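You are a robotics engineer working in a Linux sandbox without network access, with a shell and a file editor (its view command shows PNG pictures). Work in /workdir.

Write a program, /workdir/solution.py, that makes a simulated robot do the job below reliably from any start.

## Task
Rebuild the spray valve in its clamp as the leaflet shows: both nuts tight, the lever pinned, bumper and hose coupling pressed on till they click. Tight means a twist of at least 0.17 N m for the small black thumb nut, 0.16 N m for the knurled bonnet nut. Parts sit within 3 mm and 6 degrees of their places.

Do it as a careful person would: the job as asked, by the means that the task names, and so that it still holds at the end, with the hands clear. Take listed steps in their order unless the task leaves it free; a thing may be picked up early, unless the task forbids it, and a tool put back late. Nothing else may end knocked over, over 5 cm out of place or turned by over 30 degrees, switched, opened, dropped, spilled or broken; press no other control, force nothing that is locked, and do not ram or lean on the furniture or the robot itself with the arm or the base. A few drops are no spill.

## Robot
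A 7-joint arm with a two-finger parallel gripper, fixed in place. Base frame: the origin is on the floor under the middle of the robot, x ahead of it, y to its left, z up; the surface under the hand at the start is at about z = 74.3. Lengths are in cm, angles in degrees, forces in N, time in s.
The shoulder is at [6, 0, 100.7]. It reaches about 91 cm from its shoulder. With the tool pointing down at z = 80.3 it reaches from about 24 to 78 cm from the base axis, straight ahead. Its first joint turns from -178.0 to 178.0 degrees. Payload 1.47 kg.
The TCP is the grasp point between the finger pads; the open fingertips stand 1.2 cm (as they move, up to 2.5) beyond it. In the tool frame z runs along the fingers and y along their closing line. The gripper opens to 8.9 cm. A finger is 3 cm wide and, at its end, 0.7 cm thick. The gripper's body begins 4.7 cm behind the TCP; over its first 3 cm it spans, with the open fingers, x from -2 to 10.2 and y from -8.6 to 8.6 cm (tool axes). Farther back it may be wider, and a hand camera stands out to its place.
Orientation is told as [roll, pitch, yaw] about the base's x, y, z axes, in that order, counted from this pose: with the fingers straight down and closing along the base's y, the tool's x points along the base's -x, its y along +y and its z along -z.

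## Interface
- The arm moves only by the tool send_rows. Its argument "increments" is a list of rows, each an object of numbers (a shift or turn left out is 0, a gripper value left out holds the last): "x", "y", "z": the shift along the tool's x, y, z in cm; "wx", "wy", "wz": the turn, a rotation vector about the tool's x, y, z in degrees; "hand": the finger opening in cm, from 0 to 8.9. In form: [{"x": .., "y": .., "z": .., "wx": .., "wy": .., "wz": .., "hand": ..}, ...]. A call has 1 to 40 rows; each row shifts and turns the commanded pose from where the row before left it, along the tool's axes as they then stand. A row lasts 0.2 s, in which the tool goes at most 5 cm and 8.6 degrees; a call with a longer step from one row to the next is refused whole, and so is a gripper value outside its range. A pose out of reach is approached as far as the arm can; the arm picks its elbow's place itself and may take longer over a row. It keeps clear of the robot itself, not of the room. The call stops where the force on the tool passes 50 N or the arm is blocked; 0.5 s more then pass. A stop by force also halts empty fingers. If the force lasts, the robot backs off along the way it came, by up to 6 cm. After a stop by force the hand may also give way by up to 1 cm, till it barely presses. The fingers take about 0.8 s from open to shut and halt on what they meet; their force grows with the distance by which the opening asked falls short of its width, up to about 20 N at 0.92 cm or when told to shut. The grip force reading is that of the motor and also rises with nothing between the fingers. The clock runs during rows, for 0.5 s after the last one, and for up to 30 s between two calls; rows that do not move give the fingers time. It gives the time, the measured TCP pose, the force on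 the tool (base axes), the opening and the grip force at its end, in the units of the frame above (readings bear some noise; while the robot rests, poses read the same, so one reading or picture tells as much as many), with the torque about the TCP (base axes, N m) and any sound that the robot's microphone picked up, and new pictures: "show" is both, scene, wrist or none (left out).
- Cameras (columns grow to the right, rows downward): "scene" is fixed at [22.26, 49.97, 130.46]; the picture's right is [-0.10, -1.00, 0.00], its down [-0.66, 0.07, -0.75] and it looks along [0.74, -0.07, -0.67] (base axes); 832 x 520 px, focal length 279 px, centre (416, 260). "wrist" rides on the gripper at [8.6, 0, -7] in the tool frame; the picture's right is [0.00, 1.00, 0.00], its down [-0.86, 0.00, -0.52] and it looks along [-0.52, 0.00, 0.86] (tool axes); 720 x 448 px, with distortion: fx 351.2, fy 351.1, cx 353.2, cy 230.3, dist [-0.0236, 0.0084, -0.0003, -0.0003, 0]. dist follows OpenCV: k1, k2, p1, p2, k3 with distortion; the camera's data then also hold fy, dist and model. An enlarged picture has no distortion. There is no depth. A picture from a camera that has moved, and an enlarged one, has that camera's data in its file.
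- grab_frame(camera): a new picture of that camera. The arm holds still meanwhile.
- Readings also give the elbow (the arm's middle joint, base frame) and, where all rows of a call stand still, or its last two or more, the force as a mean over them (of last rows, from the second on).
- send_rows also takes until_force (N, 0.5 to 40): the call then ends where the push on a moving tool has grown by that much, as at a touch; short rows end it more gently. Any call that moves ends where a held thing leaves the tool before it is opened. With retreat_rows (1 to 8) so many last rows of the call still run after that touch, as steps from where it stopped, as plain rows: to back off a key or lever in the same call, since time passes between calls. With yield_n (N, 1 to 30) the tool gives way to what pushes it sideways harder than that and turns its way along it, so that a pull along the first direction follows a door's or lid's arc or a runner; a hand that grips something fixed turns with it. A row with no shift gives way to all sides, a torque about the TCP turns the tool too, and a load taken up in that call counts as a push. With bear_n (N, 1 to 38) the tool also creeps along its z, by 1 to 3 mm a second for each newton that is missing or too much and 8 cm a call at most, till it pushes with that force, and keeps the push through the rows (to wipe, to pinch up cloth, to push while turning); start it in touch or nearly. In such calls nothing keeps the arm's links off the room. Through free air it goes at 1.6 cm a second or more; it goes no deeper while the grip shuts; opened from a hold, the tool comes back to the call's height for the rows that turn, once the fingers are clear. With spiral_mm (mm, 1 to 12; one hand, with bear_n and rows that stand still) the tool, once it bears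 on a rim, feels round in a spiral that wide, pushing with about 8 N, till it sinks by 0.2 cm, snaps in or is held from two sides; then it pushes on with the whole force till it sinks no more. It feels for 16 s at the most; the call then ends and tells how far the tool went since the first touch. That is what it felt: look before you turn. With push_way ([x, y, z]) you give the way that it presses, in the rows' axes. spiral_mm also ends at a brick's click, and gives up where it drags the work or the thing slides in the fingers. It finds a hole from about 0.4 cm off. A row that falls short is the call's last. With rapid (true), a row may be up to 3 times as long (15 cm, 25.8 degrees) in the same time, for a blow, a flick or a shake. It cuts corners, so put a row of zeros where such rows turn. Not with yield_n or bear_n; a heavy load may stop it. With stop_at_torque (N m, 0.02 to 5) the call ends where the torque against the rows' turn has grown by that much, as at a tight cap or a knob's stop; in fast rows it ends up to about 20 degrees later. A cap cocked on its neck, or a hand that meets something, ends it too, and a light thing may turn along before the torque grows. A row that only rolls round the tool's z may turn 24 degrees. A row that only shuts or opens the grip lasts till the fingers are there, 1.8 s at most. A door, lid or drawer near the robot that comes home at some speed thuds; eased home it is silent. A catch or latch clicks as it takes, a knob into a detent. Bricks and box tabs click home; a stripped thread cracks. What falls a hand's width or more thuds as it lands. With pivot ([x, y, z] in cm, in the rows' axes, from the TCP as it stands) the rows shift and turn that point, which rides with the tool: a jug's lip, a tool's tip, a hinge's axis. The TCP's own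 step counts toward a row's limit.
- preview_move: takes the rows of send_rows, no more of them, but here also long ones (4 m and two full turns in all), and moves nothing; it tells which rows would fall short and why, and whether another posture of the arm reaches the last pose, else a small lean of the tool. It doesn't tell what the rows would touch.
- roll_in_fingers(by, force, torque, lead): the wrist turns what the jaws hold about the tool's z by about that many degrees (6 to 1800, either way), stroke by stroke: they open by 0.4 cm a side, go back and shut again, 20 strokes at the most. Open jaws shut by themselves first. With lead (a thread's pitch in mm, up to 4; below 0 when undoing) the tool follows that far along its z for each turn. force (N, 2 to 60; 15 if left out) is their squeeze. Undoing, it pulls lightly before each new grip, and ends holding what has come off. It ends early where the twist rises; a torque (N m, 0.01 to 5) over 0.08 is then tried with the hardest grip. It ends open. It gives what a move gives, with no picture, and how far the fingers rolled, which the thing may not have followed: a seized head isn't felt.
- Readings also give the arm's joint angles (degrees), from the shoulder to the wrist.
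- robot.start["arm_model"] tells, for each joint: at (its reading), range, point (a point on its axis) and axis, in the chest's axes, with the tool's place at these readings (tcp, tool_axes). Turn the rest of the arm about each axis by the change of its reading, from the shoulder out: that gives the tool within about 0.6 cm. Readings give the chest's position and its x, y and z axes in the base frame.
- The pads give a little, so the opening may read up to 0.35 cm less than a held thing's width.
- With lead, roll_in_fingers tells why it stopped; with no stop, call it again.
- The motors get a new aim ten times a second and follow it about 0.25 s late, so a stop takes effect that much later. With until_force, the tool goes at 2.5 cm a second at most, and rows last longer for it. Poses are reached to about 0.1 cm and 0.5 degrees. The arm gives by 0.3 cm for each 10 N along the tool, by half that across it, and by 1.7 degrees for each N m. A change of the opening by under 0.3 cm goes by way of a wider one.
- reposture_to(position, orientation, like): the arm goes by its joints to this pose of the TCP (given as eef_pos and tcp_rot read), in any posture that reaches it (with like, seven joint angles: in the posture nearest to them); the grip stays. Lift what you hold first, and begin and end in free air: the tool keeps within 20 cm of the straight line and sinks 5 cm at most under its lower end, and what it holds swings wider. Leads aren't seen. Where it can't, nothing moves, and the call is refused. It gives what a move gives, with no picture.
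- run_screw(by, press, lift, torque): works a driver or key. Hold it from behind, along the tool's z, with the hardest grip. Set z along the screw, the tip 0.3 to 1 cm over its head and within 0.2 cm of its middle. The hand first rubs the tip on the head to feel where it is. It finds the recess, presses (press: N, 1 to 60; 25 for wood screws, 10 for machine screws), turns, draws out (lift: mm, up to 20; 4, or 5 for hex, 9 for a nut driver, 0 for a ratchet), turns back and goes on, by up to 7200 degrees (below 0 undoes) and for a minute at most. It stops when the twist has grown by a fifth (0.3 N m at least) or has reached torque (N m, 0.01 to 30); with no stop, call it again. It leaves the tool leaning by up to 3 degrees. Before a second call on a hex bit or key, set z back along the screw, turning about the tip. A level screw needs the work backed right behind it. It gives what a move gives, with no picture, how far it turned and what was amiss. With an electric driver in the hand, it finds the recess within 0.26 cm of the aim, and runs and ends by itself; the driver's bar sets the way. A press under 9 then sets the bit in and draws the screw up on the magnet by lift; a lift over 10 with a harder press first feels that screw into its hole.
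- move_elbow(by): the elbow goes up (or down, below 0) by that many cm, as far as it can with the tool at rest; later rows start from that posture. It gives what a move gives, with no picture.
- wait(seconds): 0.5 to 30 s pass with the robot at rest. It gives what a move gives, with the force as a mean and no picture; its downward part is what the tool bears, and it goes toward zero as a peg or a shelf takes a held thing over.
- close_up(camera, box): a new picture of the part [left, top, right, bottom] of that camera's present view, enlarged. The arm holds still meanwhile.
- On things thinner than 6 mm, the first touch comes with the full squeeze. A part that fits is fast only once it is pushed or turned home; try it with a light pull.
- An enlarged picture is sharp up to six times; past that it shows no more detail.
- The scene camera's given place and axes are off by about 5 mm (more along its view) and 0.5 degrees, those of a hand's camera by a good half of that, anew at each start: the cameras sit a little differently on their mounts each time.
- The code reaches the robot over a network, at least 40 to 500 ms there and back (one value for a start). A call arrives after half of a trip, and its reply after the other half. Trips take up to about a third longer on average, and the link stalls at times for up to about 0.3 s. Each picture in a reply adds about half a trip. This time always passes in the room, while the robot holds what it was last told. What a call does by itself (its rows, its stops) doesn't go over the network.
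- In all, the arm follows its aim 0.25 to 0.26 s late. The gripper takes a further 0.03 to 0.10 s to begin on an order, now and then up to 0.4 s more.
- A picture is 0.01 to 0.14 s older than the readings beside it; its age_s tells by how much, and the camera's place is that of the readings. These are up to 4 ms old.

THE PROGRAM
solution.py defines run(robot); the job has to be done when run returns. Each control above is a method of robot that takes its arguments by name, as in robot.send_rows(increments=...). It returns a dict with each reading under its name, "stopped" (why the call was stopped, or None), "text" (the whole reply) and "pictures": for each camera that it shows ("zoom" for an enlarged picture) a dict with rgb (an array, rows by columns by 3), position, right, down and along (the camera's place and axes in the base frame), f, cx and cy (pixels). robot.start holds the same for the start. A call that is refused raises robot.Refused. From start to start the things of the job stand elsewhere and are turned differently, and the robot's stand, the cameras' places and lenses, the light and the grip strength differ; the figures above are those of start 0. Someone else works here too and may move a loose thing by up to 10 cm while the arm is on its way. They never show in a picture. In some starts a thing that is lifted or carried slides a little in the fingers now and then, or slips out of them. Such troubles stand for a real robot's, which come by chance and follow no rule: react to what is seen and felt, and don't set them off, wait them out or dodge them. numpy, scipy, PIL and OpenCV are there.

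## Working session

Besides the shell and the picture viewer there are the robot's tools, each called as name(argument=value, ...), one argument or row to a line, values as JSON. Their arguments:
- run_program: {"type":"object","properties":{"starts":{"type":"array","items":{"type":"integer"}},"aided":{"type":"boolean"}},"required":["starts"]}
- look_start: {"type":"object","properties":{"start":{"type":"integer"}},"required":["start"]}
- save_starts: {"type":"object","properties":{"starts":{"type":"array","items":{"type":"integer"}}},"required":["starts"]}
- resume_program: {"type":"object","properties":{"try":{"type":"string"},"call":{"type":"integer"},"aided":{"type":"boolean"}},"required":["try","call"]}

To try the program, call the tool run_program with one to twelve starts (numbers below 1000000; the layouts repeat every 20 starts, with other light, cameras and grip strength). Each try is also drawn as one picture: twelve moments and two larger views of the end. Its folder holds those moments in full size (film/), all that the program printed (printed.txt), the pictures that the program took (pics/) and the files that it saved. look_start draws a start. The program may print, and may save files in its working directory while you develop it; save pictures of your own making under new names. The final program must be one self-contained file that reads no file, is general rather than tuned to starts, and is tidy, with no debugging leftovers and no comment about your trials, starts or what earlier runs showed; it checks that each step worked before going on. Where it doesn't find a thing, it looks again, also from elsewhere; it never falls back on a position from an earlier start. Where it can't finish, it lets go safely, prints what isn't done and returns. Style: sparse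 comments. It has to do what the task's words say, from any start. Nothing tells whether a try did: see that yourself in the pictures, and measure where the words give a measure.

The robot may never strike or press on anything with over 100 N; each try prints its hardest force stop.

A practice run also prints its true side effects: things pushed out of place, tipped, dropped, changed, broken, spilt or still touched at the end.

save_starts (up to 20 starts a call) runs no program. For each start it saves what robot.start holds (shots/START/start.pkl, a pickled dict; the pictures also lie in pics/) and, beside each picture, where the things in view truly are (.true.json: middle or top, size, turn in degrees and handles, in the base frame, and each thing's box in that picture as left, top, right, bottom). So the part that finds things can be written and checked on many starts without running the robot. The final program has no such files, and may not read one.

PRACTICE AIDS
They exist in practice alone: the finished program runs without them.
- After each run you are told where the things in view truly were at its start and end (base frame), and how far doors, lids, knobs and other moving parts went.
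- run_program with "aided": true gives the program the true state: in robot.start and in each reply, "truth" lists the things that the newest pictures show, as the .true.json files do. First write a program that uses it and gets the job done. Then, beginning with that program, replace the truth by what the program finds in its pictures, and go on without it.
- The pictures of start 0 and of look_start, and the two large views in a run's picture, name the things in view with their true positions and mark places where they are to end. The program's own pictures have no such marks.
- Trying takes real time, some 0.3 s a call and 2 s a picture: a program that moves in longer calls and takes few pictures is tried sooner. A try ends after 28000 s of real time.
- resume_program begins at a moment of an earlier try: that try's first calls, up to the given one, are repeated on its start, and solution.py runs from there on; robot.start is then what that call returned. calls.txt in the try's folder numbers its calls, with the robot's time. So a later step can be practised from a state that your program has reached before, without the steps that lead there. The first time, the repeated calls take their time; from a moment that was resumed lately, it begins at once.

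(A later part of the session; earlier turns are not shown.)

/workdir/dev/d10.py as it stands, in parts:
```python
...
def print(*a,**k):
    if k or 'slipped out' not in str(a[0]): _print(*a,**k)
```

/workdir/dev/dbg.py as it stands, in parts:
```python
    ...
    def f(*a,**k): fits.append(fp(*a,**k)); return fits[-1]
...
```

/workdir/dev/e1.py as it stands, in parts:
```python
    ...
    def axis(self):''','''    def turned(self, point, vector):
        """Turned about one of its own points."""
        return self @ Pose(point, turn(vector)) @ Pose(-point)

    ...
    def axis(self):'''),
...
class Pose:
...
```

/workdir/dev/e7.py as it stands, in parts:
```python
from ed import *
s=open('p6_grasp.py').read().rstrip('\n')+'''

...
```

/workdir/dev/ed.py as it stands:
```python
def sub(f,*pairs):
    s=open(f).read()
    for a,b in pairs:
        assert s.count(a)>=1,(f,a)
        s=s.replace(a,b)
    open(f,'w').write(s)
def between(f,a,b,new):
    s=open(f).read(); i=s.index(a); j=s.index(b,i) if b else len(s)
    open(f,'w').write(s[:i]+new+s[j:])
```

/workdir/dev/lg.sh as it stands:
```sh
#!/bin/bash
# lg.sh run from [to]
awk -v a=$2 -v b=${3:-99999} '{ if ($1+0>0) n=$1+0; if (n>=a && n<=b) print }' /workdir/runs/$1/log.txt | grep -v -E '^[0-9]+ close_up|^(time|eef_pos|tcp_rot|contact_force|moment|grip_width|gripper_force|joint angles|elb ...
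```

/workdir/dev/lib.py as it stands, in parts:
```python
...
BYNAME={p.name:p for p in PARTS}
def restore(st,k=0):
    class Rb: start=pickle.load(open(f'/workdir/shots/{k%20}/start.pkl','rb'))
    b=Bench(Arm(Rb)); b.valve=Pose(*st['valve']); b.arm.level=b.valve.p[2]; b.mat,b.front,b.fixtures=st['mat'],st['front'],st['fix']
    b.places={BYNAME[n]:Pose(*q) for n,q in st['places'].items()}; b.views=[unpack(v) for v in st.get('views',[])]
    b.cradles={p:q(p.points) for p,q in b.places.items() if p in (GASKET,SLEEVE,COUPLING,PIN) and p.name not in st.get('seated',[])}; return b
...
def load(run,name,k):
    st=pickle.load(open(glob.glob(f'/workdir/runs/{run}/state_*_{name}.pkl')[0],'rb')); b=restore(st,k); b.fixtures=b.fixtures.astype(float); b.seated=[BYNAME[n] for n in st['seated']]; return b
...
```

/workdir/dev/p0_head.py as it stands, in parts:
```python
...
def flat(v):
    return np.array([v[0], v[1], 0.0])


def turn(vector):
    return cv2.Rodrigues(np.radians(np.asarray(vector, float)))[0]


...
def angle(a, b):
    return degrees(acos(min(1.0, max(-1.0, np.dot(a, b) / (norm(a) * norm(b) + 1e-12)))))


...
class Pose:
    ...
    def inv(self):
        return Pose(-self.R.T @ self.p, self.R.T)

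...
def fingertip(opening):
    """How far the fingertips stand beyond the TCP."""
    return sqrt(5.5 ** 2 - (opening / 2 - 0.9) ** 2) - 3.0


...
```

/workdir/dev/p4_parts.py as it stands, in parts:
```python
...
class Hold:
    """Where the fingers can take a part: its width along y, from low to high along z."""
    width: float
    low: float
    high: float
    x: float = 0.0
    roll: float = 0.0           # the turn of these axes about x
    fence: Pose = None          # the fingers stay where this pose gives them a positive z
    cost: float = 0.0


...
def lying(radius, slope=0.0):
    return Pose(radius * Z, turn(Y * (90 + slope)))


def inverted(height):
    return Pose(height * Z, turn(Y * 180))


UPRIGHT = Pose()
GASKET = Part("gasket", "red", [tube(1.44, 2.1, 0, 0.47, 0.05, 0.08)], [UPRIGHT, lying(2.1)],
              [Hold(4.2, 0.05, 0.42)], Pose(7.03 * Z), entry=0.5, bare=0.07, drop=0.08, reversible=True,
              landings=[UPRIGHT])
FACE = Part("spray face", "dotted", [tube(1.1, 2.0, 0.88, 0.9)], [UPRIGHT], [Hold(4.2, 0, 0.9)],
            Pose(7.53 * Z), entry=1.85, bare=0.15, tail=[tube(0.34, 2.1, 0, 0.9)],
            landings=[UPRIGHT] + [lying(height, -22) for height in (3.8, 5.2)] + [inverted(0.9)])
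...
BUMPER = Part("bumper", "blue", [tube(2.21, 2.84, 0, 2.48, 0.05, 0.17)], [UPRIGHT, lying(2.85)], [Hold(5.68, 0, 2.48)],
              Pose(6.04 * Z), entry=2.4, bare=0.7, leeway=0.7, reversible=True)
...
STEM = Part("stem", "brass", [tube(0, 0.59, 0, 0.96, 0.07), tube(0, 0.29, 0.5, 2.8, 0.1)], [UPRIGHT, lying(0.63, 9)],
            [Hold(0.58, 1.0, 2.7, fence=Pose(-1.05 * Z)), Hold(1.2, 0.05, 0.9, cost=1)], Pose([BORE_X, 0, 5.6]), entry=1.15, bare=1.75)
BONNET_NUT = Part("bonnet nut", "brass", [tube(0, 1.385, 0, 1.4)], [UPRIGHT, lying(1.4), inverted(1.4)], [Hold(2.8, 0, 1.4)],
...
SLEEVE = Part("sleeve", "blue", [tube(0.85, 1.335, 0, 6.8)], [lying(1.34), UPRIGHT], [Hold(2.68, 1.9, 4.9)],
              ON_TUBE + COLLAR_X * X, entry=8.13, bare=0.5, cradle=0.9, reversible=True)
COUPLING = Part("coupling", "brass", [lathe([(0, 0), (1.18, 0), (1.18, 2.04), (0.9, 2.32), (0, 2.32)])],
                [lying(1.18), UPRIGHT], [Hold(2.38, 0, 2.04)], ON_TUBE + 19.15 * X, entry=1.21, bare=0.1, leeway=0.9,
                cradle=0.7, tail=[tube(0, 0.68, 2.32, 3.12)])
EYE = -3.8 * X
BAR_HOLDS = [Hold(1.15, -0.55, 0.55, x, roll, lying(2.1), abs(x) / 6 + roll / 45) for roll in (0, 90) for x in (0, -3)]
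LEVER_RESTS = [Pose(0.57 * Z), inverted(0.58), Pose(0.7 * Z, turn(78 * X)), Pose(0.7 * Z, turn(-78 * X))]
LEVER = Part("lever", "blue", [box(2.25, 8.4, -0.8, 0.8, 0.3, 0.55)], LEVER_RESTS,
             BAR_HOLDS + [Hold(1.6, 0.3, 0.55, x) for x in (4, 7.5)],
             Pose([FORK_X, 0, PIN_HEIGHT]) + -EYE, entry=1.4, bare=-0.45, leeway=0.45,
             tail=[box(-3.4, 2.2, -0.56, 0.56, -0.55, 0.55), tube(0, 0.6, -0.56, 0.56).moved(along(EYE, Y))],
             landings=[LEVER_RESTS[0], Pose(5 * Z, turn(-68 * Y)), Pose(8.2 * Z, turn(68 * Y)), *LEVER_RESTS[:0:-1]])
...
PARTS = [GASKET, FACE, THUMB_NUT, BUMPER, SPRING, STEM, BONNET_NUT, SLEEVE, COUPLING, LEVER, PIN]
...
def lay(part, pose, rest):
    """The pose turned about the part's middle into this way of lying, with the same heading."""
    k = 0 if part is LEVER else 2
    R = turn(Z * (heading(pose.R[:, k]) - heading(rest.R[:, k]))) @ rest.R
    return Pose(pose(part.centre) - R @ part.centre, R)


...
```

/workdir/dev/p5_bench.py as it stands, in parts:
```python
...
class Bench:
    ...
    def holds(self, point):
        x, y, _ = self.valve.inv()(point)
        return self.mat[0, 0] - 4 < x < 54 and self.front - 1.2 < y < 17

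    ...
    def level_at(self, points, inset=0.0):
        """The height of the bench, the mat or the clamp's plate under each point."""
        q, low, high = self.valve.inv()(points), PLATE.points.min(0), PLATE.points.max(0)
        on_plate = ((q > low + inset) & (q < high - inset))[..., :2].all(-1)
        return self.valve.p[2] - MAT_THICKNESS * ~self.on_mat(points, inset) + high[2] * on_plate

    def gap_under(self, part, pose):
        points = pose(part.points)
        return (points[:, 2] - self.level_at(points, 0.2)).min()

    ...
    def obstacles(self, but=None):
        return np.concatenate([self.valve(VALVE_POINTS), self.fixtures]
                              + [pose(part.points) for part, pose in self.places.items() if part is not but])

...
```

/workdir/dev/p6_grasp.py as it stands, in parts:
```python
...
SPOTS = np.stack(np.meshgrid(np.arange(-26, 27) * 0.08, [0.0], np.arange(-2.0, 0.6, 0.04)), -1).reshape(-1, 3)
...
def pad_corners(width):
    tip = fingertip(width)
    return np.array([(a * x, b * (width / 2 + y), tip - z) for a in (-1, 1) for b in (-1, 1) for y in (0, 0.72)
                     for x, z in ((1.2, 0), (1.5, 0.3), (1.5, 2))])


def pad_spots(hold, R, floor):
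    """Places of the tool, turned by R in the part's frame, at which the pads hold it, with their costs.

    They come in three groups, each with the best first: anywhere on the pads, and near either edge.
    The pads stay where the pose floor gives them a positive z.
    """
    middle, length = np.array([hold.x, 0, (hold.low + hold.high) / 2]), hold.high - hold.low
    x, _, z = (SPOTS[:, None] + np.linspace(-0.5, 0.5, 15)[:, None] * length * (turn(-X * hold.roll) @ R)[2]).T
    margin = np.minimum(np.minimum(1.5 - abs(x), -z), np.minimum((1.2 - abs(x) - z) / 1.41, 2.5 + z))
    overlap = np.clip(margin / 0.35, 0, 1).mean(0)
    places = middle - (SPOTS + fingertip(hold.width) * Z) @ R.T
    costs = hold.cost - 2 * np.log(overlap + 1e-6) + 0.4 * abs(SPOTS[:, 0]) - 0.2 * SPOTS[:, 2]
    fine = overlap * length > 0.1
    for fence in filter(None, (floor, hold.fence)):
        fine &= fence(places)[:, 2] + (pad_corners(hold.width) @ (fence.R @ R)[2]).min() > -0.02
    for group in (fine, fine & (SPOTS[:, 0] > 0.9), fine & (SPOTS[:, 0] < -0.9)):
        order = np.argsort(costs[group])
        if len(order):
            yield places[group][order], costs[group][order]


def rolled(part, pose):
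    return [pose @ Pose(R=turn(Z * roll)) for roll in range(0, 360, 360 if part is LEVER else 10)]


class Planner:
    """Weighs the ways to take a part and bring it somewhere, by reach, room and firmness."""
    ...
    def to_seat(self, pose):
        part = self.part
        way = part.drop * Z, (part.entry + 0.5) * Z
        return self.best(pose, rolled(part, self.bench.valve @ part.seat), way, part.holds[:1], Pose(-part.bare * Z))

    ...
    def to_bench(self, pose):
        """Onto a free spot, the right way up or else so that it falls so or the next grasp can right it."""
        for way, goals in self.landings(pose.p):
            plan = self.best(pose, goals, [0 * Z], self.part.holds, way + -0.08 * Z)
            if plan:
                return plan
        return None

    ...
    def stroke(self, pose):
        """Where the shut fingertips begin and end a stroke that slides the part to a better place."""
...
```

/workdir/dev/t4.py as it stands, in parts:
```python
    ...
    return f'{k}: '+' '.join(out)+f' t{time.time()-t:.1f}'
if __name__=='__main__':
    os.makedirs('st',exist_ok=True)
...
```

run_program(
  starts=[129,14],
  aided=true,
)

```text
start 129: the program ran to its end; ended at 9765 s after 5538 calls; force stops 0; side effects: none; picture: runs/034_start129/film.png
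truly, at the start (base frame, cm): face gasket middle [46.5, 33.2, 75.0], turned -51.0 degrees; spray face middle [41.5, 16.7, 74.4], turned 102.0 degrees; valve spring middle [55.7, 33.2, 75.2], turned 165.0 degrees; valve stem middle [67.0, 39.5, 75.7], turned -15.0 degrees; grip sleeve middle [74.5, 8.0, 75.6], turned 45.0 degrees; squeeze lever middle [85.3, 9.1, 74.6], turned 100.0 degrees; pivot pin middle [65.1, 10.6, 76.1], turned -45.0 degrees; small black thumb nut middle [58.0, 28.2, 74.9], turned 120.0 degrees; rubber bumper middle [69.4, 16.9, 75.5], turned -52.0 degrees; knurled bonnet nut middle [51.2, 40.8, 75.0], turned 33.0 degrees; hose coupling middle [69.9, 2.1, 75.5], turned -135.0 degrees
truly, at the end (base frame, cm): spray face middle [59.7, 35.0, 82.2], turned 72.0 degrees; valve stem middle [59.4, 18.3, 74.8], turned 28.0 degrees; grip sleeve middle [74.5, 8.0, 75.6], turned 45.0 degrees; squeeze lever middle [85.3, 9.1, 74.6], turned 100.0 degrees; pivot pin middle [65.1, 10.6, 76.1], turned -45.0 degrees; small black thumb nut middle [59.7, 34.9, 83.3], turned 173.0 degrees; rubber bumper middle [59.7, 34.9, 81.6], turned 13.0 degrees; knurled bonnet nut middle [51.2, 40.8, 75.0], turned 33.0 degrees; hose coupling middle [69.9, 2.1, 75.5], turned -135.0 degrees; spray valve leaflet middle [86.0, 44.9, 87.3], turned -42.0 degrees
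Trouble: the stem slipped out.
Trouble: the stem could not be taken in a useful grip.
Trouble: the stem slipped out.
Trouble: the stem could not be taken in a useful grip.
Trouble: the stem could not be taken in a useful grip.
Trouble: the stem could not be taken in a useful grip.
Trouble: the stem slipped out.
Trouble: the stem could not be taken in a useful grip.
Trouble: the stem could not be taken in a useful grip.
Trouble: the stem could not be taken in a useful grip.
Trouble: the stem slipped out.
Trouble: the stem could not be taken in a useful grip.
Stopped: the stem would not go into its place. Not done: stem, bonnet nut, sleeve, coupling, lever, pin.

start 14: the program ran to its end; ended at 299 s after 153 calls; force stops 0; side effects: sv gasket on the floor; picture: runs/034_start14/film.png
truly, at the start (base frame, cm): face gasket middle [46.4, 29.7, 74.5], turned -31.0 degrees; spray face middle [55.5, 29.3, 74.7], turned 52.0 degrees; valve spring middle [47.5, 21.3, 75.2], turned -173.0 degrees; valve stem middle [48.6, 41.8, 75.7], turned 67.0 degrees; grip sleeve middle [71.0, 11.6, 75.6], turned 45.0 degrees; squeeze lever middle [75.8, 33.5, 74.9], turned -39.0 degrees; pivot pin middle [61.6, 14.1, 76.1], turned -45.0 degrees; small black thumb nut middle [54.0, 13.1, 74.9], turned -60.0 degrees; rubber bumper middle [34.9, 28.1, 75.4], turned -90.0 degrees; knurled bonnet nut middle [60.2, 43.1, 75.0], turned -16.0 degrees; hose coupling middle [66.4, 5.7, 75.5], turned -135.0 degrees
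truly, at the end (base frame, cm): spray face middle [55.5, 29.3, 74.7], turned 52.0 degrees; valve spring middle [47.5, 21.3, 75.2], turned -173.0 degrees; valve stem middle [48.6, 41.8, 75.7], turned 67.0 degrees; grip sleeve middle [71.0, 11.6, 75.6], turned 45.0 degrees; squeeze lever middle [75.8, 33.5, 74.9], turned -39.0 degrees; small black thumb nut middle [54.0, 13.1, 74.9], turned -60.0 degrees; rubber bumper middle [34.9, 28.1, 75.4], turned -90.0 degrees; knurled bonnet nut middle [60.2, 43.1, 75.0], turned -16.0 degrees; hose coupling middle [66.4, 5.7, 75.5], turned -135.0 degrees; rinse jet middle [25.0, 71.7, 75.0], turned -45.0 degrees; thin rinse arm middle [13.0, 72.4, 75.3], turned -45.0 degrees
Trouble: the gasket slipped out.
Stopped: the gasket was not found. Not done: gasket, spray face, thumb nut, bumper, spring, stem, bonnet nut, sleeve, coupling, lever, pin.
```

```bash
cd /workdir/dev; grep -n '#' ../runs/034_start14/log.txt | cut -c1-220 | head -30; W=200 ./lg.sh 034_start14 55 85
```

```text
54:  # == gasket
60:  # inspect gasket guess [ -0.8 -13.1   0.3] s0.64 [ -0.77 -13.09   0.23] tilt 0 true [ -0.75 -12.97   0.23] 0
61:  # plan gasket cost 2.1 at [ -0.77 -13.09  -0.  ] ax [-0.  0.  1.] tilts 0 0 grasp [0.   0.   2.44] way [0. 0. 0.]
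65:  # pick gasket q0.90 L26.8 [-0.04 -0.    0.08] [0. 0. 0.] true-fit [-0.06 -0.06 -0.08] {'tilt': 0}
71:  # TROUBLE the gasket slipped out
79:  # at_seat gasket 0.11/54 0.09/54 None None true [107.64 -16.3  -81.33] 180
84:  # inspect gasket guess [ -1.  -12.9   0.2] s0.00 None None true [107.64 -16.3  -74.07] 180
160:  # TROUBLE the gasket was not found
55 99.5 repo [2.24 -3.04 18.3 ] -35.5 [-0.3 0.7] F [1. -0.3 -0.3] Mz 0.01 w 8.87 0.1 
57 101.9 repo [-3.27 -23.23 18.28] 5.1 [0.7 0.3] F [-0.2 0.1 0.8] Mz -0.01 w 8.87 0.2 
 # inspect gasket guess [-0.8 -13.1 0.3] s0.64 [-0.77 -13.09 0.23] tilt 0 true [-0.75 -12.97 0.23] 0
 # plan gasket cost 2.1 at [-0.77 -13.09 -0. ] ax [-0. 0. 1.] tilts 0 0 grasp [0. 0. 2.44] way [0. 0. 0.]
59 107.6 repo [-0.74 -13.13 18. ] -133.7 [-0.3 0.1] F [-0.4 -1.1 0.1] Mz -0.02 w 8.87 0.0 
60 110.3 send {8} [-0.86 -13.08 3.58] -133.6 [-0.3 0.1] F [-0.1 0. 0.4] Mz 0.02 w 5.59 0.1 
 # pick gasket q0.90 L26.8 [-0.04 -0. 0.08] [0. 0. 0.] true-fit [-0.06 -0.06 -0.08] {'tilt': 0}
62 112.3 send {4, until_force: 5} [-0.59 -13.16 2.49] -133.7 [-0.3 0.1] F [-0.3 0.7 -0.6] Mz 0.0 w 5.59 0.0 
63 113.4 send {2} [-0.72 -13.13 2.49] -133.6 [-0.3 0.1] F [0.8 0.3 0.2] Mz -0.01 w 5.59 0.1 
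64 115.0 send {2} [-0.72 -13.1 2.49] -133.6 [-0.3 0.1] F [-0.4 0.1 2.2] Mz 0.0 w 4.12 27.8 
65 116.3 send {3} [-0.85 -13. 5.51] -133.6 [-0.2 0.2] F [-0.1 0. -0.3] Mz 0.01 w 4.12 27.8 
66 118.4 send {13} [-0.96 -12.85 15.28] -133.6 [-0.1 0.1] F [-0.1 -0.6 -0.7] Mz 0.02 w 0.0 18.5 stopped in row 7: the held thing left the tool; the commanded pose is now the measured one {'heard': 'th
 # TROUBLE the gasket slipped out
67 119.7 send {2} [-0.95 -12.84 15.27] -133.6 [-0.1 0.1] F [-0.2 0.5 0.5] Mz -0.03 w 1.01 0.1 
68 120.8 send {2} [-0.94 -12.82 18.27] -133.6 [-0. 0.1] F [-0.2 -0.1 -0.7] Mz 0.0 w 1.01 0.0 
69 122.5 repo [-5.34 -1.44 18.26] -115.0 [-0. 0.1] F [0.2 -0.1 0.5] Mz 0.02 w 1.01 0.0 
70 124.9 send {4} [-5.37 -1.46 18.35] -115.1 [-0.1 0. ] F [-0.1 -0.1 0.7] Mz -0.03 w 8.88 0.0 
72 128.1 repo [-5.33 -1.35 18.37] 145.0 [0.1 0.1] F [-0.4 -0.1 0.5] Mz 0.01 w 8.88 0.0 
 # at_seat gasket 0.11/54 0.09/54 None None true [107.64 -16.3 -81.33] 180
74 130.8 repo [-3.9 -22.95 18.3 ] 144.6 [0.5 -0.2] F [0.1 0.4 0.4] Mz -0.02 w 8.88 0.0 
76 133.1 repo [1.6 -2.61 18.29] -174.7 [-0.7 -0.2] F [0.2 0.5 -1. ] Mz -0.01 w 8.88 0.1 
 # inspect gasket guess [-1. -12.9 0.2] s0.00 None None true [107.64 -16.3 -74.07] 180
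78 135.5 repo [3.08 -19.06 22.31] 145.0 [0.1 0. ] F [0.3 0.6 0.9] Mz -0.01 w 8.88 0.1 
80 138.6 repo [-0.51 -5.58 22.35] -115.1 [-0.2 -0.1] F [-0.8 0.4 0.5] Mz -0.04 w 8.88 0.1 
82 141.6 repo [-11.82 -0.81 19.53] -135.1 [15. -14.7] F [-0.1 0.1 0.6] Mz -0.03 w 8.88 0.0 
83 144.1 send {5} [-11. 0.19 16.58] -135.1 [15. -14.7] F [-0.4 -0.8 -0.8] Mz -0.03 w 8.88 0.2 
85 145.7 send {3} [-11.84 -0.68 19.54] -135.1 [15. -14.7] F [-0.1 -0.2 0.1] Mz 0.02 w 8.88 0.1 
```

```bash
cd /workdir/dev; grep '#' ../runs/034_start129/log.txt | sed -n '/== stem/,$p' | cut -c1-200 | head -60
```

```text
  # == stem
  # inspect stem guess [2.  8.4 1.5] s0.71 [1.94 8.37 1.4 ] tilt 0 true [1.93 8.3  1.39] 0
  # plan stem cost 3.3 at [1.94 8.37 0.  ] ax [0. 0. 1.] tilts 10 10 grasp [-0.61  0.    4.38] way [0. 0. 0.]
  # pick stem q0.72 L11.4 [0.02 0.   0.02] [0. 0. 0.] true-fit [ 0.05  0.   -0.02] {'tilt': 0}
  # TROUBLE the stem slipped out
  # at_seat stem 0.00/5 0.00/7 0.00/12 None None true [-9.98  7.52 -6.51] 100
  # inspect stem guess [2.6 5.7 1.4] s0.54 [0.74 7.42 1.4 ] tilt 0 true [0.02 7.52 0.49] 100
  # inspect stem guess [0.7 7.4 1.4] s0.58 [0.07 7.63 0.42] tilt 99 true [0.02 7.52 0.49] 100
  # plan stroke stem [1.97 7.83 2.9 ] by [-5.72 -3.3   0.  ] axis [ 0.5   0.   -0.87]
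  # inspect stem guess [-2.9  5.9  0.4] s0.60 [-2.66  6.35  0.42] tilt 99 true [-2.67  6.25  0.49] 100
  # plan stem cost 3.5 at [-1.71  5.35  0.64] ax [-0.68  0.72 -0.16] tilts 13 9 grasp [ 2.25  0.   -0.4 ] way [0. 0. 0.]
  # pick stem q0.67 L12.2 [ 0.01  0.01 -0.06] [0. 0. 0.] true-fit [ 0.06 -0.07 -0.01] {'tilt': 100}
  # inspect stem guess [  4.4 -11.    0.4] s0.62 [  4.56 -10.97   0.42] tilt 99 true [  4.64 -11.07   0.49] 99
  # plan stem cost 1.3 at [  3.19 -11.08   0.64] ax [ 0.98  0.08 -0.16] tilts 1 1 grasp [-2.02  0.    0.12] way [0. 0. 0.]
  # pick stem q0.70 L12.1 [-0.07  0.01  0.1 ] [0. 0. 0.] true-fit [-0.01 -0.12 -0.05] {'tilt': 99}
  # inspect stem guess [  3.7 -11.3   0.4] s0.60 [  3.62 -11.38   0.53] tilt 100 true [  3.65 -11.49   0.49] 99
  # plan stem cost 1.2 at [  4.59 -10.4    0.76] ax [-0.7  -0.7  -0.17] tilts 0 1 grasp [-2.02  0.    0.12] way [0. 0. 0.]
  # pick stem q0.71 L11.9 [ 0.02 -0.02 -0.02] [0. 0. 0.] true-fit [0.01 0.11 0.08] {'tilt': 99}
  # inspect stem guess [  4.7 -11.3   0.4] s0.60 [  4.71 -11.25   0.41] tilt 99 true [  4.78 -11.35   0.49] 99
  # plan stem cost 1.2 at [  5.68 -10.27   0.63] ax [-0.7  -0.7  -0.16] tilts 1 1 grasp [-2.02  0.    0.12] way [0. 0. 0.]
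  # pick stem q0.80 L11.9 [-0.03  0.04  0.05] [0. 0. 0.] true-fit [-0.06  0.08 -0.04] {'tilt': 99}
  # TROUBLE the stem could not be taken in a useful grip
  # at_seat stem 0.00/5 0.00/7 0.00/12 None None true [ -4.3  -11.28  -6.51] 99
  # inspect stem guess [  5.7 -11.1   0.4] s0.62 [  5.66 -11.18   0.54] tilt 100 true [  5.7  -11.28   0.49] 99
  # inspect stem guess [  5.7 -11.2   0.5] s0.65 [  5.66 -11.22   0.52] tilt 100 true [  5.7  -11.28   0.49] 99
  # plan stem cost 1.1 at [  6.91 -10.63   0.76] ax [-0.89 -0.42 -0.17] tilts 0 1 grasp [-2.02  0.    0.12] way [0. 0. 0.]
  # pick stem q0.72 L12.2 [ 0.02 -0.04 -0.03] [0. 0. 0.] true-fit [0.01 0.11 0.03] {'tilt': 99}
  # inspect stem guess [  6.7 -11.1   0.4] s0.59 [  6.69 -11.15   0.4 ] tilt 99 true [  6.76 -11.21   0.49] 99
  # inspect stem guess [  6.7 -11.1   0.4] s0.54 [  6.64 -11.17   0.39] tilt 99 true [  6.76 -11.21   0.49] 99
  # inspect stem guess [  6.7 -11.2   0.6] s0.59 [  6.72 -11.16   0.41] tilt 99 true [  6.76 -11.21   0.49] 99
  # inspect stem guess [  6.7 -11.2   0.4] s0.62 [  6.78 -11.17   0.56] tilt 100 true [  6.76 -11.21   0.49] 99
  # inspect stem guess [  6.7 -11.2   0.6] s0.54 [  6.8  -11.12   0.43] tilt 99 true [  6.76 -11.21   0.49] 99
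  # inspect stem guess [  6.8 -11.1   0.4] s0.56 [  6.72 -11.15   0.41] tilt 99 true [  6.76 -11.21   0.49] 99
  # inspect stem guess [  6.7 -11.2   0.6] s0.65 [  6.77 -11.15   0.54] tilt 100 true [  6.76 -11.21   0.49] 99
  # plan stem cost 1.2 at [  8.01 -10.56   0.77] ax [-0.89 -0.42 -0.17] tilts 1 1 grasp [-2.02  0.    0.12] way [0. 0. 0.]
  # pick stem q0.66 L12.2 [0.02 0.02 0.02] [0. 0. 0.] true-fit [0.02 0.03 0.02] {'tilt': 99}
  # TROUBLE the stem slipped out
  # at_seat stem 0.00/5 0.00/7 0.00/12 None None true [ -2.18 -11.84  -6.51] 100
  # inspect stem guess [  7.7 -11.1   1.4] s0.63 [  7.71 -11.67   0.4 ] tilt 99 true [  7.82 -11.84   0.49] 100
  # inspect stem guess [  7.7 -11.7   0.4] s0.54 [  7.64 -11.66   0.38] tilt 99 true [  7.82 -11.84   0.49] 100
  # inspect stem guess [  7.7 -11.7   0.7] s0.64 [  7.79 -11.71   0.59] tilt 100 true [  7.82 -11.84   0.49] 100
  # inspect stem guess [  7.8 -11.7   0.6] s0.56 [  7.77 -11.72   0.41] tilt 99 true [  7.82 -11.84   0.49] 100
  # inspect stem guess [  7.7 -11.7   0.6] s0.58 [  7.7  -11.78   0.4 ] tilt 99 true [  7.82 -11.84   0.49] 100
  # inspect stem guess [  7.7 -11.8   0.4] s0.59 [  7.71 -11.68   0.41] tilt 99 true [  7.82 -11.84   0.49] 100
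  # inspect stem guess [  7.7 -11.8   0.6] s0.59 [  7.71 -11.78   0.4 ] tilt 99 true [  7.82 -11.84   0.49] 100
  # inspect stem guess [  7.7 -11.8   0.4] s0.60 [  7.68 -11.75   0.4 ] tilt 99 true [  7.82 -11.84   0.49] 100
  # inspect stem guess [  7.7 -11.7   0.6] s0.59 [  7.66 -11.78   0.4 ] tilt 99 true [  7.82 -11.84   0.49] 100
  # inspect stem guess [  7.7 -11.8   0.4] s0.58 [  7.71 -11.73   0.4 ] tilt 99 true [  7.82 -11.84   0.49] 100
  # plan stem cost 1.2 at [  9.16 -11.63   0.83] ax [-0.98 -0.05 -0.17] tilts 1 1 grasp [-2.02  0.    0.12] way [0. 0. 0.]
  # pick stem q0.72 L12.0 [ 0.02  0.01 -0.01] [0. 0. 0.] true-fit [ 0.08  0.12 -0.  ] {'tilt': 100}
  # inspect stem guess [  8.7 -12.1   0.4] s0.59 [  8.62 -12.12   0.39] tilt 99 true [  8.67 -12.27   0.49] 100
  # inspect stem guess [  8.6 -12.1   0.4] s0.62 [  8.58 -12.16   0.39] tilt 99 true [  8.67 -12.27   0.49] 100
  # inspect stem guess [  8.7 -12.2   0.6] s0.58 [  8.66 -12.17   0.41] tilt 99 true [  8.67 -12.27   0.49] 100
  # inspect stem guess [  8.7 -12.2   0.4] s0.62 [  8.7  -12.17   0.54] tilt 100 true [  8.67 -12.27   0.49] 100
  # inspect stem guess [  8.7 -12.2   0.5] s0.64 [  8.69 -12.14   0.52] tilt 99 true [  8.67 -12.27   0.49] 100
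  # inspect stem guess [  8.7 -12.1   0.5] s0.66 [  8.59 -12.12   0.41] tilt 99 true [  8.67 -12.27   0.49] 100
  # inspect stem guess [  8.7 -12.2   0.6] s0.54 [  8.71 -12.11   0.42] tilt 99 true [  8.67 -12.27   0.49] 100
  # inspect stem guess [  8.7 -12.1   0.4] s0.66 [  8.7  -12.13   0.55] tilt 100 true [  8.67 -12.27   0.49] 100
  # inspect stem guess [  8.7 -12.2   0.6] s0.62 [  8.67 -12.15   0.51] tilt 99 true [  8.67 -12.27   0.49] 100
  # inspect stem guess [  8.7 -12.2   0.5] s0.54 [  8.73 -12.08   0.42] tilt 99 true [  8.67 -12.27   0.49] 100
```

```bash
cd /workdir/dev; cat t22.py; cat ed.py; cat lib.py | head -40; sed -n 245,283p p4_parts.py; sed -n 1,45p p5_bench.py; ls st | head -30
```

```text
from lib import *
import time
from multiprocessing import Pool
def run(k):
    b=restore(pickle.load(open(f'st/{k}.pkl','rb')),k); pose=b.places[LEVER]
    for p in PARTS[:9]: b.places[p]=b.valve@p.seat
    pl=Planner(b,LEVER); d=pl.to_seat(pose); o=[k,desc(b,d) and desc(b,d)[0]]
    if not d or d.cost>8:
        e=pl.to_bench(pose); t=time.time(); s=pl.stroke(pose); o+=[e and desc(b,e)[0],s and (b.valve.inv()(s[0].p).round(1),((s[1].p-s[0].p)@b.valve.R).round(1),(s[0].axis@b.valve.R).round(2)),round(time.time()-t,1)]
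    return o
for o in Pool(2).map(run,range(20)): print(*o)
def sub(f,*pairs):
    s=open(f).read()
    for a,b in pairs:
        assert s.count(a)>=1,(f,a)
        s=s.replace(a,b)
    open(f,'w').write(s)
def between(f,a,b,new):
    s=open(f).read(); i=s.index(a); j=s.index(b,i) if b else len(s)
    open(f,'w').write(s[:i]+new+s[j:])
import pickle,sys,glob,json
for _f in sorted(glob.glob('/workdir/dev/p[0-9]_*.py')): exec(compile(open(_f).read(),_f,'exec'))
from view import mont
np.set_printoptions(precision=3,suppress=True,linewidth=170)
def unpack(d):
    if 'png' in d: d=dict(d,rgb=cv2.imdecode(np.frombuffer(d['png'],np.uint8),1))
    return View(d,Pose(*d['cam']),Pose(*d['tool']),d['opening'],d['bal'],d.get('distance',28))
def show(view,items=(),gam=.8,crop=None):
    im=(255*(view.rgb.clip(0,255)/255.)**gam).astype(np.uint8)
    for meshes,pose in items:
        pts,_=outline(view,meshes,pose,np.zeros(im.shape[:2],np.uint8))
        for q in view.project(pose(pts)):
            cv2.circle(im,(int(q[0]*16),int(q[1]*16)),18,(255,0,255),-1,cv2.LINE_AA,4)
    return im
def survey(k):
    d=pickle.load(open(sorted(glob.glob(f'/workdir/runs/01[34]_start{k}/survey.pkl'))[-1],'rb'))
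    return Pose(*d['valve'])+-0.15*Z,[unpack(dict(v,bal=v['bal']*np.array([74/62,1,84/76]))) for v in d['views']],d
def truths(k):
    th={}
    for c in ('scene','wrist'):
        for t in json.load(open(f'/workdir/shots/{k}/pics/000_{c}.true.json'))['things']: th[t['name']]=t
    return th
NAMES=dict(zip(PARTS,['face gasket','spray face','small black thumb nut','rubber bumper','valve spring','valve stem','knurled bonnet nut','grip sleeve','hose coupling','squeeze lever','pivot pin']))
def tcentre(part,pose):
    p=np.concatenate([m.points for m in part.meshes]); return pose((p.min(0)+p.max(0))/2)
def mkbench(k):
    class Rb: start=pickle.load(open(f'/workdir/shots/{k}/start.pkl','rb'))
    b=Bench(Arm(Rb)); b.valve,b.views,d=survey(k); b.arm.level=b.valve.p[2]; b.map_bench(); return b
BYNAME={p.name:p for p in PARTS}
def restore(st,k=0):
    class Rb: start=pickle.load(open(f'/workdir/shots/{k%20}/start.pkl','rb'))
    b=Bench(Arm(Rb)); b.valve=Pose(*st['valve']); b.arm.level=b.valve.p[2]; b.mat,b.front,b.fixtures=st['mat'],st['front'],st['fix']
    b.places={BYNAME[n]:Pose(*q) for n,q in st['places'].items()}; b.views=[unpack(v) for v in st.get('views',[])]
    b.cradles={p:q(p.points) for p,q in b.places.items() if p in (GASKET,SLEEVE,COUPLING,PIN) and p.name not in st.get('seated',[])}; return b
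def notes(run):
    out=[]
    for fn in sorted(glob.glob(f'/workdir/runs/{run}/notes.pkl')):
        with open(fn,'rb') as f:
            while True:
                try: out.append(dict(pickle.load(f),run=fn.split('/')[-2]))
        """Where the part may be, as (score, fit), the likeliest first; anyhow includes leaning or up on something."""
        tried, found, k = [], [], 0 if self.part is LEVER else 2
        for _, doubt, pose in sorted([(1, 0.1, hint) for hint in hints] + list(self.guesses(anyhow)), key=first)[::-1]:
            middle = pose(self.part.centre)
            if not any(norm(middle - other(self.part.centre)) < 0.5 and pose.R[:, k] @ other.R[:, k] > 0.98
                       and abs(pose.axis @ other.axis) > 0.9 for other in tried):
                tried.append(pose)
                score, pose = self.slide(pose)
                found.append((score - doubt, pose))
        found = sorted([option for option in found if option[0] > 0.15], key=first)[:-7:-1]
        fits = [self.judge(*option) for option in found]
        if anyhow and not any(fit.quality > 0.75 and score > 0.7 for score, fit in fits):
            tumbled = [self.tumble(pose) for _, pose in found[:3] if self.bench.may_lean(self.part, pose)]
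            fits += [self.judge(score - 0.2, pose) for score, pose in tumbled]
        return sorted(fits, key=first)[::-1]


def lay(part, pose, rest):
    """The pose turned about the part's middle into this way of lying, with the same heading."""
    k = 0 if part is LEVER else 2
    R = turn(Z * (heading(pose.R[:, k]) - heading(rest.R[:, k]))) @ rest.R
    return Pose(pose(part.centre) - R @ part.centre, R)


def unlike(part, one, other):
    """Roughly how far apart two poses are in height and tilt, in cm."""
    return abs(one(part.centre) - other(part.centre))[2] + part.radius * norm(one.axis - other.axis) / 3


def fit_part(views, part, pose, slack, reach, blockers=()):
    """fit_outline, with the slack's turns about the middle of what has the part's colour."""
    shift = Pose(-part.centre)
    looks = [(colour, [(r, z - part.centre[2]) for r, z in meshes] if colour == "dots" else
              [mesh.moved(shift) for mesh in meshes], [mesh.moved(shift) for mesh in others])
             for colour, meshes, others in part.looks]
    fit = fit_outline(views, looks, pose @ shift.inv(), slack, reach, blockers)
    return replace(fit, pose=fit.pose @ shift, guise=part)


GRID = np.stack(np.meshgrid(np.arange(-24, 54, 0.25), np.arange(-34, 17, 0.25), [0.0]), -1)[:, :, 0]


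class Bench:
    """Finds the valve and keeps what is known about the things round it."""

    def __init__(self, arm):
        self.arm = arm
        self.valve = None
        self.views = []
        self.mat = self.front = None
        self.fixtures = np.zeros((0, 3))
        self.cradles = {}
        self.places = {}
        self.seated = []
        self.troubles = dict.fromkeys(PARTS, 0)

    def likely_places(self):
        """Where green mats show in the first pictures, then a sweep across the arm's reach."""
        arm, patches = self.arm, []
        for picture in arm.robot.start["pictures"].values():
            patches += green_patches(View(picture, stated_camera(picture)), arm.level)
        for _, points in sorted(patches, key=lambda patch: -patch[0]):
            near = points[np.linalg.norm(points[:, :2] - arm.shoulder[:2], axis=1) < 80]
            if len(near) > len(points) / 2:
                yield np.percentile(near, [3, 97], axis=0).mean(0)
        for bearing in (0, 35, -35, 70, -70):
            yield flat(arm.shoulder) + turn(Z * bearing) @ [55, 0, arm.level]

    def find_valve(self):
        arm = self.arm
        for place in self.likely_places():
            for _ in range(2):
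                view = arm.look(place, place + 42 * Z - 8 * unit(flat(place - arm.shoulder)), slack=5)
                patches = green_patches(view, arm.level)
                if not patches:
                    break
                gain = white_gain(view.rgb)
                arm.balance = arm.balance * gain
                self.valve = spot_valve(view.recoloured(gain), arm.level)
                if self.valve is not None and self.calibrate():
                    return
                place = np.percentile(patches[0][1], [3, 97], axis=0).mean(0)
        raise GiveUp("the valve was not found")

0.pkl
1.pkl
10.pkl
11.pkl
12.pkl
13.pkl
14.pkl
15.pkl
16.pkl
17.pkl
18.pkl
19.pkl
2.pkl
3.pkl
4.pkl
5.pkl
6.pkl
7.pkl
8.pkl
9.pkl
```

```bash
cd /workdir/dev; cp -r bak1 bak0 2>/dev/null; mkdir -p bak2; cp p[0-9]_*.py bak2/; cat > e8.py <<'E'
from ed import *
sub('p4_parts.py',
("    fence: Pose = None          # the fingers stay where this pose gives them a positive z\n","    wider: list = ()            # points on a wider portion, which the fingers must not cover\n"),
("Hold(0.58, 1.0, 2.7, fence=Pose(-1.05 * Z))","Hold(0.58, 1.0, 2.7, wider=[(x, 0, z) for x in (-0.6, 0, 0.6) for z in (0, 0.96)])"),
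("Hold(1.15, -0.55, 0.55, x, roll, lying(2.1), abs(x) / 6 + roll / 45) for roll in (0, 90) for x in (0, -3)]",
 "Hold(1.15, -0.55, 0.55, x, roll, PADDLE, abs(x) / 6 + roll / 45) for roll in (0, 90) for x in (0, -3)]"),
("EYE = -3.8 * X\n","EYE = -3.8 * X\nPADDLE = [(x, 0, 0.43) for x in np.arange(2.25, 8.5, 1.2)]\n"),
)
between('p6_grasp.py',"def pad_spots(","def rolled(",'''def pad_margin(points):
    """How far inside a finger's outline these points lie; z counts from the fingertip."""
    x, z = abs(points[..., 0]), points[..., 2]
    return np.minimum(np.minimum(1.5 - x, -z), (1.2 - x - z) / 1.41)


def pad_spots(hold, R, floor):
    """Places of the tool, turned by R in the part's frame, at which the pads hold it, with their costs.

    They come in three groups, each with the best first: anywhere on the pads, and near either edge.
    The pads stay where the pose floor gives them a positive z.
    """
    middle, length = np.array([hold.x, 0, (hold.low + hold.high) / 2]), hold.high - hold.low
    line = SPOTS[:, None] + np.linspace(-0.5, 0.5, 15)[:, None] * length * (turn(-X * hold.roll) @ R)[2]
    overlap = np.clip(np.minimum(pad_margin(line), 2.5 + line[..., 2]) / 0.35, 0, 1).mean(1)
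    places = middle - (SPOTS + fingertip(hold.width) * Z) @ R.T
    costs = hold.cost - 2 * np.log(overlap + 1e-6) + 0.4 * abs(SPOTS[:, 0]) - 0.2 * SPOTS[:, 2]
    lowest = floor(places)[:, 2] + (pad_corners(hold.width) @ (floor.R @ R)[2]).min()
    fine = (overlap * length > 0.1) & (lowest > -0.02)
    for point in hold.wider:
        fine &= pad_margin(SPOTS + (point - middle) @ R) < -0.15
    for group in (fine, fine & (SPOTS[:, 0] > 0.9), fine & (SPOTS[:, 0] < -0.9)):
        order = np.argsort(costs[group])
        if len(order):
            yield places[group][order], costs[group][order]


''')
E
python3 e8.py
cat > t23.py <<'E'
from lib import *
import time
from multiprocessing import Pool
EXTRA={GASKET:[],FACE:[inverted(0.9),lying(2.1)],BUMPER:[],STEM:[],SLEEVE:[],COUPLING:[inverted(3.12)],LEVER:[]}
def fall(b,part,pose):
    if part is FACE and abs(pose.axis[2])<0.9: return lay(part,pose,UPRIGHT)+Z*(b.valve.p[2]+.45-pose(part.centre)[2])
    if part is LEVER and abs(pose.R[2,0])>0.5: return lay(part,pose,LEVER_RESTS[0])+Z*(b.valve.p[2]+1-pose(part.centre)[2])
    return pose
def run(a):
    k,name,r,seed=a; part=BYNAME[name]; rest=(part.rests+EXTRA.get(part,[]))[r]
    b=restore(pickle.load(open(f'st/{k}.pkl','rb')),k); rng=np.random.default_rng([k,r,seed,len(name)])
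    for p in PARTS[:PARTS.index(part)]: b.places[p]=b.valve@p.seat
    tree=cKDTree(b.obstacles(part))
    while True:
        spot=b.valve([rng.normal(7,9),rng.normal(-3,8),0])
        pose=Pose(spot,turn(Z*rng.uniform(0,360)))@rest
        pose=pose+Z*(-b.gap_under(part,pose))
        if b.holds(spot) and tree.query(pose(part.points))[0].min()>0.25 and np.ptp(b.level_at(pose(part.points)))<.1: break
    o=[name,r,k,b.valve.inv()(pose(part.centre)).round(1)]; t=time.time(); ok=False
    for step in range(5):
        b.places[part]=pose; pl=Planner(b,part); direct=pl.to_seat(pose)
        detour=pl.to_bench(pose) if not direct or direct.cost>8 else None
        plan=direct if direct and not (detour and detour.cost+3<direct.cost) else detour
        if plan is None:
            s=pl.stroke(pose)
            if not s: o.append('NONE'); break
            pose=pose+flat(s[1].p-s[0].p)*.85; o.append('stroke')
        elif plan is direct: o.append('seat%.0f'%plan.cost); ok=True; break
        else: o.append('bench%.0f(%.0f)'%(plan.cost,angle(plan.goal.axis,Z))); pose=fall(b,part,plan.goal)
    return o+['%.0fs'%(time.time()-t),'' if ok else 'FAIL']
if __name__=='__main__':
    n=int(sys.argv[1]); names=sys.argv[2:] or list(BYNAME)
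    rng=np.random.default_rng(n)
    jobs=[(int(rng.integers(20)),nm,r,s) for nm in names for r in range(len(BYNAME[nm].rests+EXTRA.get(BYNAME[nm],[]))) for s in range(n)]
    for o in Pool(2).imap(run,jobs): print(*o,flush=True)
E
OPENBLAS_NUM_THREADS=1 timeout 570 python3 t23.py 3 > t23.out; cat t23.out | cut -c1-130
```

```text
gasket 0 16 [17.8  2.2  0.2] seat10 8s 
gasket 0 1 [ 5.4 14.5 -0.1] NONE 3s FAIL
gasket 0 3 [-2.2 -3.5  0.2] seat6 3s 
gasket 1 4 [ 5.8 -4.4  2.1] stroke stroke NONE 14s FAIL
gasket 1 3 [13.7 -9.4  2.1] seat6 1s 
gasket 1 16 [10.9 10.1  2.1] stroke stroke NONE 12s FAIL
spray face 0 17 [ 7.1 -6.8  0.9] seat7 4s 
spray face 0 11 [  5.9 -14.3   0.9] seat2 0s 
spray face 0 0 [12.5 -7.9  0.9] seat2 1s 
spray face 1 1 [10.7 -8.8  0. ] bench7(68) seat4 4s 
spray face 1 6 [  8.8 -11.8   0. ] bench7(68) seat4 4s 
spray face 1 8 [8.6 8.3 0. ] bench5(180) bench8(68) seat4 8s 
spray face 2 12 [  2.  -11.9   2.1] seat6 0s 
spray face 2 9 [-0.9  4.5  2.1] stroke NONE 31s FAIL
spray face 2 5 [14.2 -3.5  2.1] bench15(68) seat4 3s 
thumb nut 0 3 [-4.4 -8.8  0.6] seat1 1s 
thumb nut 0 13 [-5.7  4.2  0.6] seat1 1s 
thumb nut 0 14 [ 1.6 -7.5  0.6] seat2 2s 
thumb nut 1 0 [ 17.9 -13.4   1.2] stroke seat10 18s 
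thumb nut 1 2 [  8.4 -10.7   1.2] seat8 0s 
thumb nut 1 9 [ 4.1 -8.4  1.2] seat8 0s 
bumper 0 7 [15.4 -5.2  1.2] seat1 1s 
bumper 0 17 [0.4 6.4 1.2] seat2 1s 
bumper 0 10 [  1.4 -13.1   1.2] seat2 1s 
bumper 1 8 [ -3.2 -10.5   2.8] seat6 1s 
bumper 1 8 [5.7 6.8 2.8] stroke NONE 35s FAIL
bumper 1 13 [15.4 -9.3  2.8] seat6 1s 
spring 0 11 [ 3.6 12.9  0.5] seat3 0s 
spring 0 3 [-7.4  0.4  0.8] seat2 1s 
spring 0 14 [-6.5 10.   0.8] seat3 1s 
spring 1 15 [ 23.6 -23.6   0.3] bench8(0) seat2 2s 
spring 1 19 [13.5  9.1  0.6] bench1(90) bench9(0) seat2 4s 
spring 1 15 [13.8  7.6  0.6] bench9(90) bench7(0) seat2 4s 
stem 0 5 [6.4 4.9 1.4] seat2 1s 
stem 0 6 [0.4 1.5 1.4] bench13(0) seat2 12s 
stem 0 12 [ 5.4 -6.5  1.4] seat2 2s 
stem 1 13 [ 9.4 -9.3  0.5] bench3(99) bench2(99) bench11(0) seat2 6s 
stem 1 13 [-8.2  9.4  0.5] bench9(0) seat2 1s 
stem 1 17 [-2.8 -2.4  0.5] bench12(0) seat2 1s 
bonnet nut 0 5 [23.2 -4.9  0.7] seat1 1s 
bonnet nut 0 18 [ 9.6 -7.2  0.7] seat2 2s 
bonnet nut 0 0 [12.5 -7.9  0.7] seat2 1s 
bonnet nut 1 1 [8.  7.2 1.4] bench3(90) seat7 1s 
bonnet nut 1 19 [13.6  1.7  1.4] bench13(90) seat6 3s 
bonnet nut 1 18 [-4.   6.3  1.4] seat8 0s 
bonnet nut 2 5 [19.5  0.3  0.7] bench6(90) seat6 2s 
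bonnet nut 2 2 [17.1  1.6  0.7] bench4(180) bench6(90) seat7 11s 
bonnet nut 2 6 [2.4 7.2 0.7] bench7(90) seat8 2s 
sleeve 0 0 [13.5 -9.9  1.3] seat1 1s 
sleeve 0 17 [-1.   3.4  1.3] stroke seat1 17s 
sleeve 0 13 [20.4 -2.5  1.3] stroke seat2 12s 
sleeve 1 11 [14.1 -4.4  3.4] seat5 5s 
sleeve 1 4 [16.6 -4.4  3.4] seat6 3s 
sleeve 1 9 [16.5 -7.   3.4] seat7 2s 
coupling 0 3 [3.8 6.6 1.2] stroke bench2(90) seat1 9s 
coupling 0 15 [17.5  3.1  1.2] bench2(90) seat1 1s 
coupling 0 9 [24.  -8.1  1.2] seat2 0s 
coupling 1 0 [-9.4 -7.6  1.2] seat6 1s 
coupling 1 5 [20.5 -8.4  1.2] seat7 2s 
coupling 1 14 [16.5 -5.4  1.2] seat7 1s 
coupling 2 10 [-11.7  14.4   1.7] bench5(90) seat2 1s 
coupling 2 7 [ -1.6 -15.4   2. ] bench5(90) seat2 1s 
coupling 2 5 [ 4.7 10.5  2. ] bench5(90) seat3 1s 
lever 0 1 [  2.9 -11.8   1. ] seat2 0s 
lever 0 12 [24.8 -8.6  1. ] bench0(0) seat1 2s 
lever 0 13 [ -3.2 -14.7   1. ] seat3 0s 
lever 1 10 [  4.7 -15.9   0.1] bench7(68) seat2 1s 
lever 1 18 [36.6 -3.  -0.2] bench7(68) seat2 1s 
lever 1 18 [15.3 -9.4  0.1] bench8(68) seat2 1s 
lever 2 4 [  4.4 -10.2   0.8] bench9(68) seat1 1s 
lever 2 12 [20.5 -1.7  0.8] bench8(68) seat1 1s 
lever 2 12 [ -4.1 -10.5   0.8] bench9(68) seat1 1s 
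lever 3 4 [-10.4  -2.7   0.8] bench8(68) seat1 1s 
lever 3 5 [19.1 -7.9  0.8] bench8(68) seat2 1s 
lever 3 9 [15.2 -6.8  0.8] bench18(68) seat3 1s 
pin 0 14 [-1.  -1.1  0.6] stroke NONE 23s FAIL
pin 0 5 [ 25.7 -12.5   0.6] seat4 1s 
pin 0 14 [ 29.2 -13.2   0.6] seat1 0s 
pin 1 13 [-2.3  0.8  0.6] stroke seat8 12s 
pin 1 4 [ 7.6 -9.7  0.6] seat2 0s 
pin 1 7 [-3.9 -2.5  0.6] bench6(85) seat2 1s 
pin 2 16 [9.8 5.9 0.4] stroke stroke stroke stroke stroke 13s FAIL
pin 2 16 [1.9 7.5 0.4] stroke stroke stroke stroke stroke 13s FAIL
pin 2 13 [20.8  3.5  0.4] NONE 16s FAIL
```

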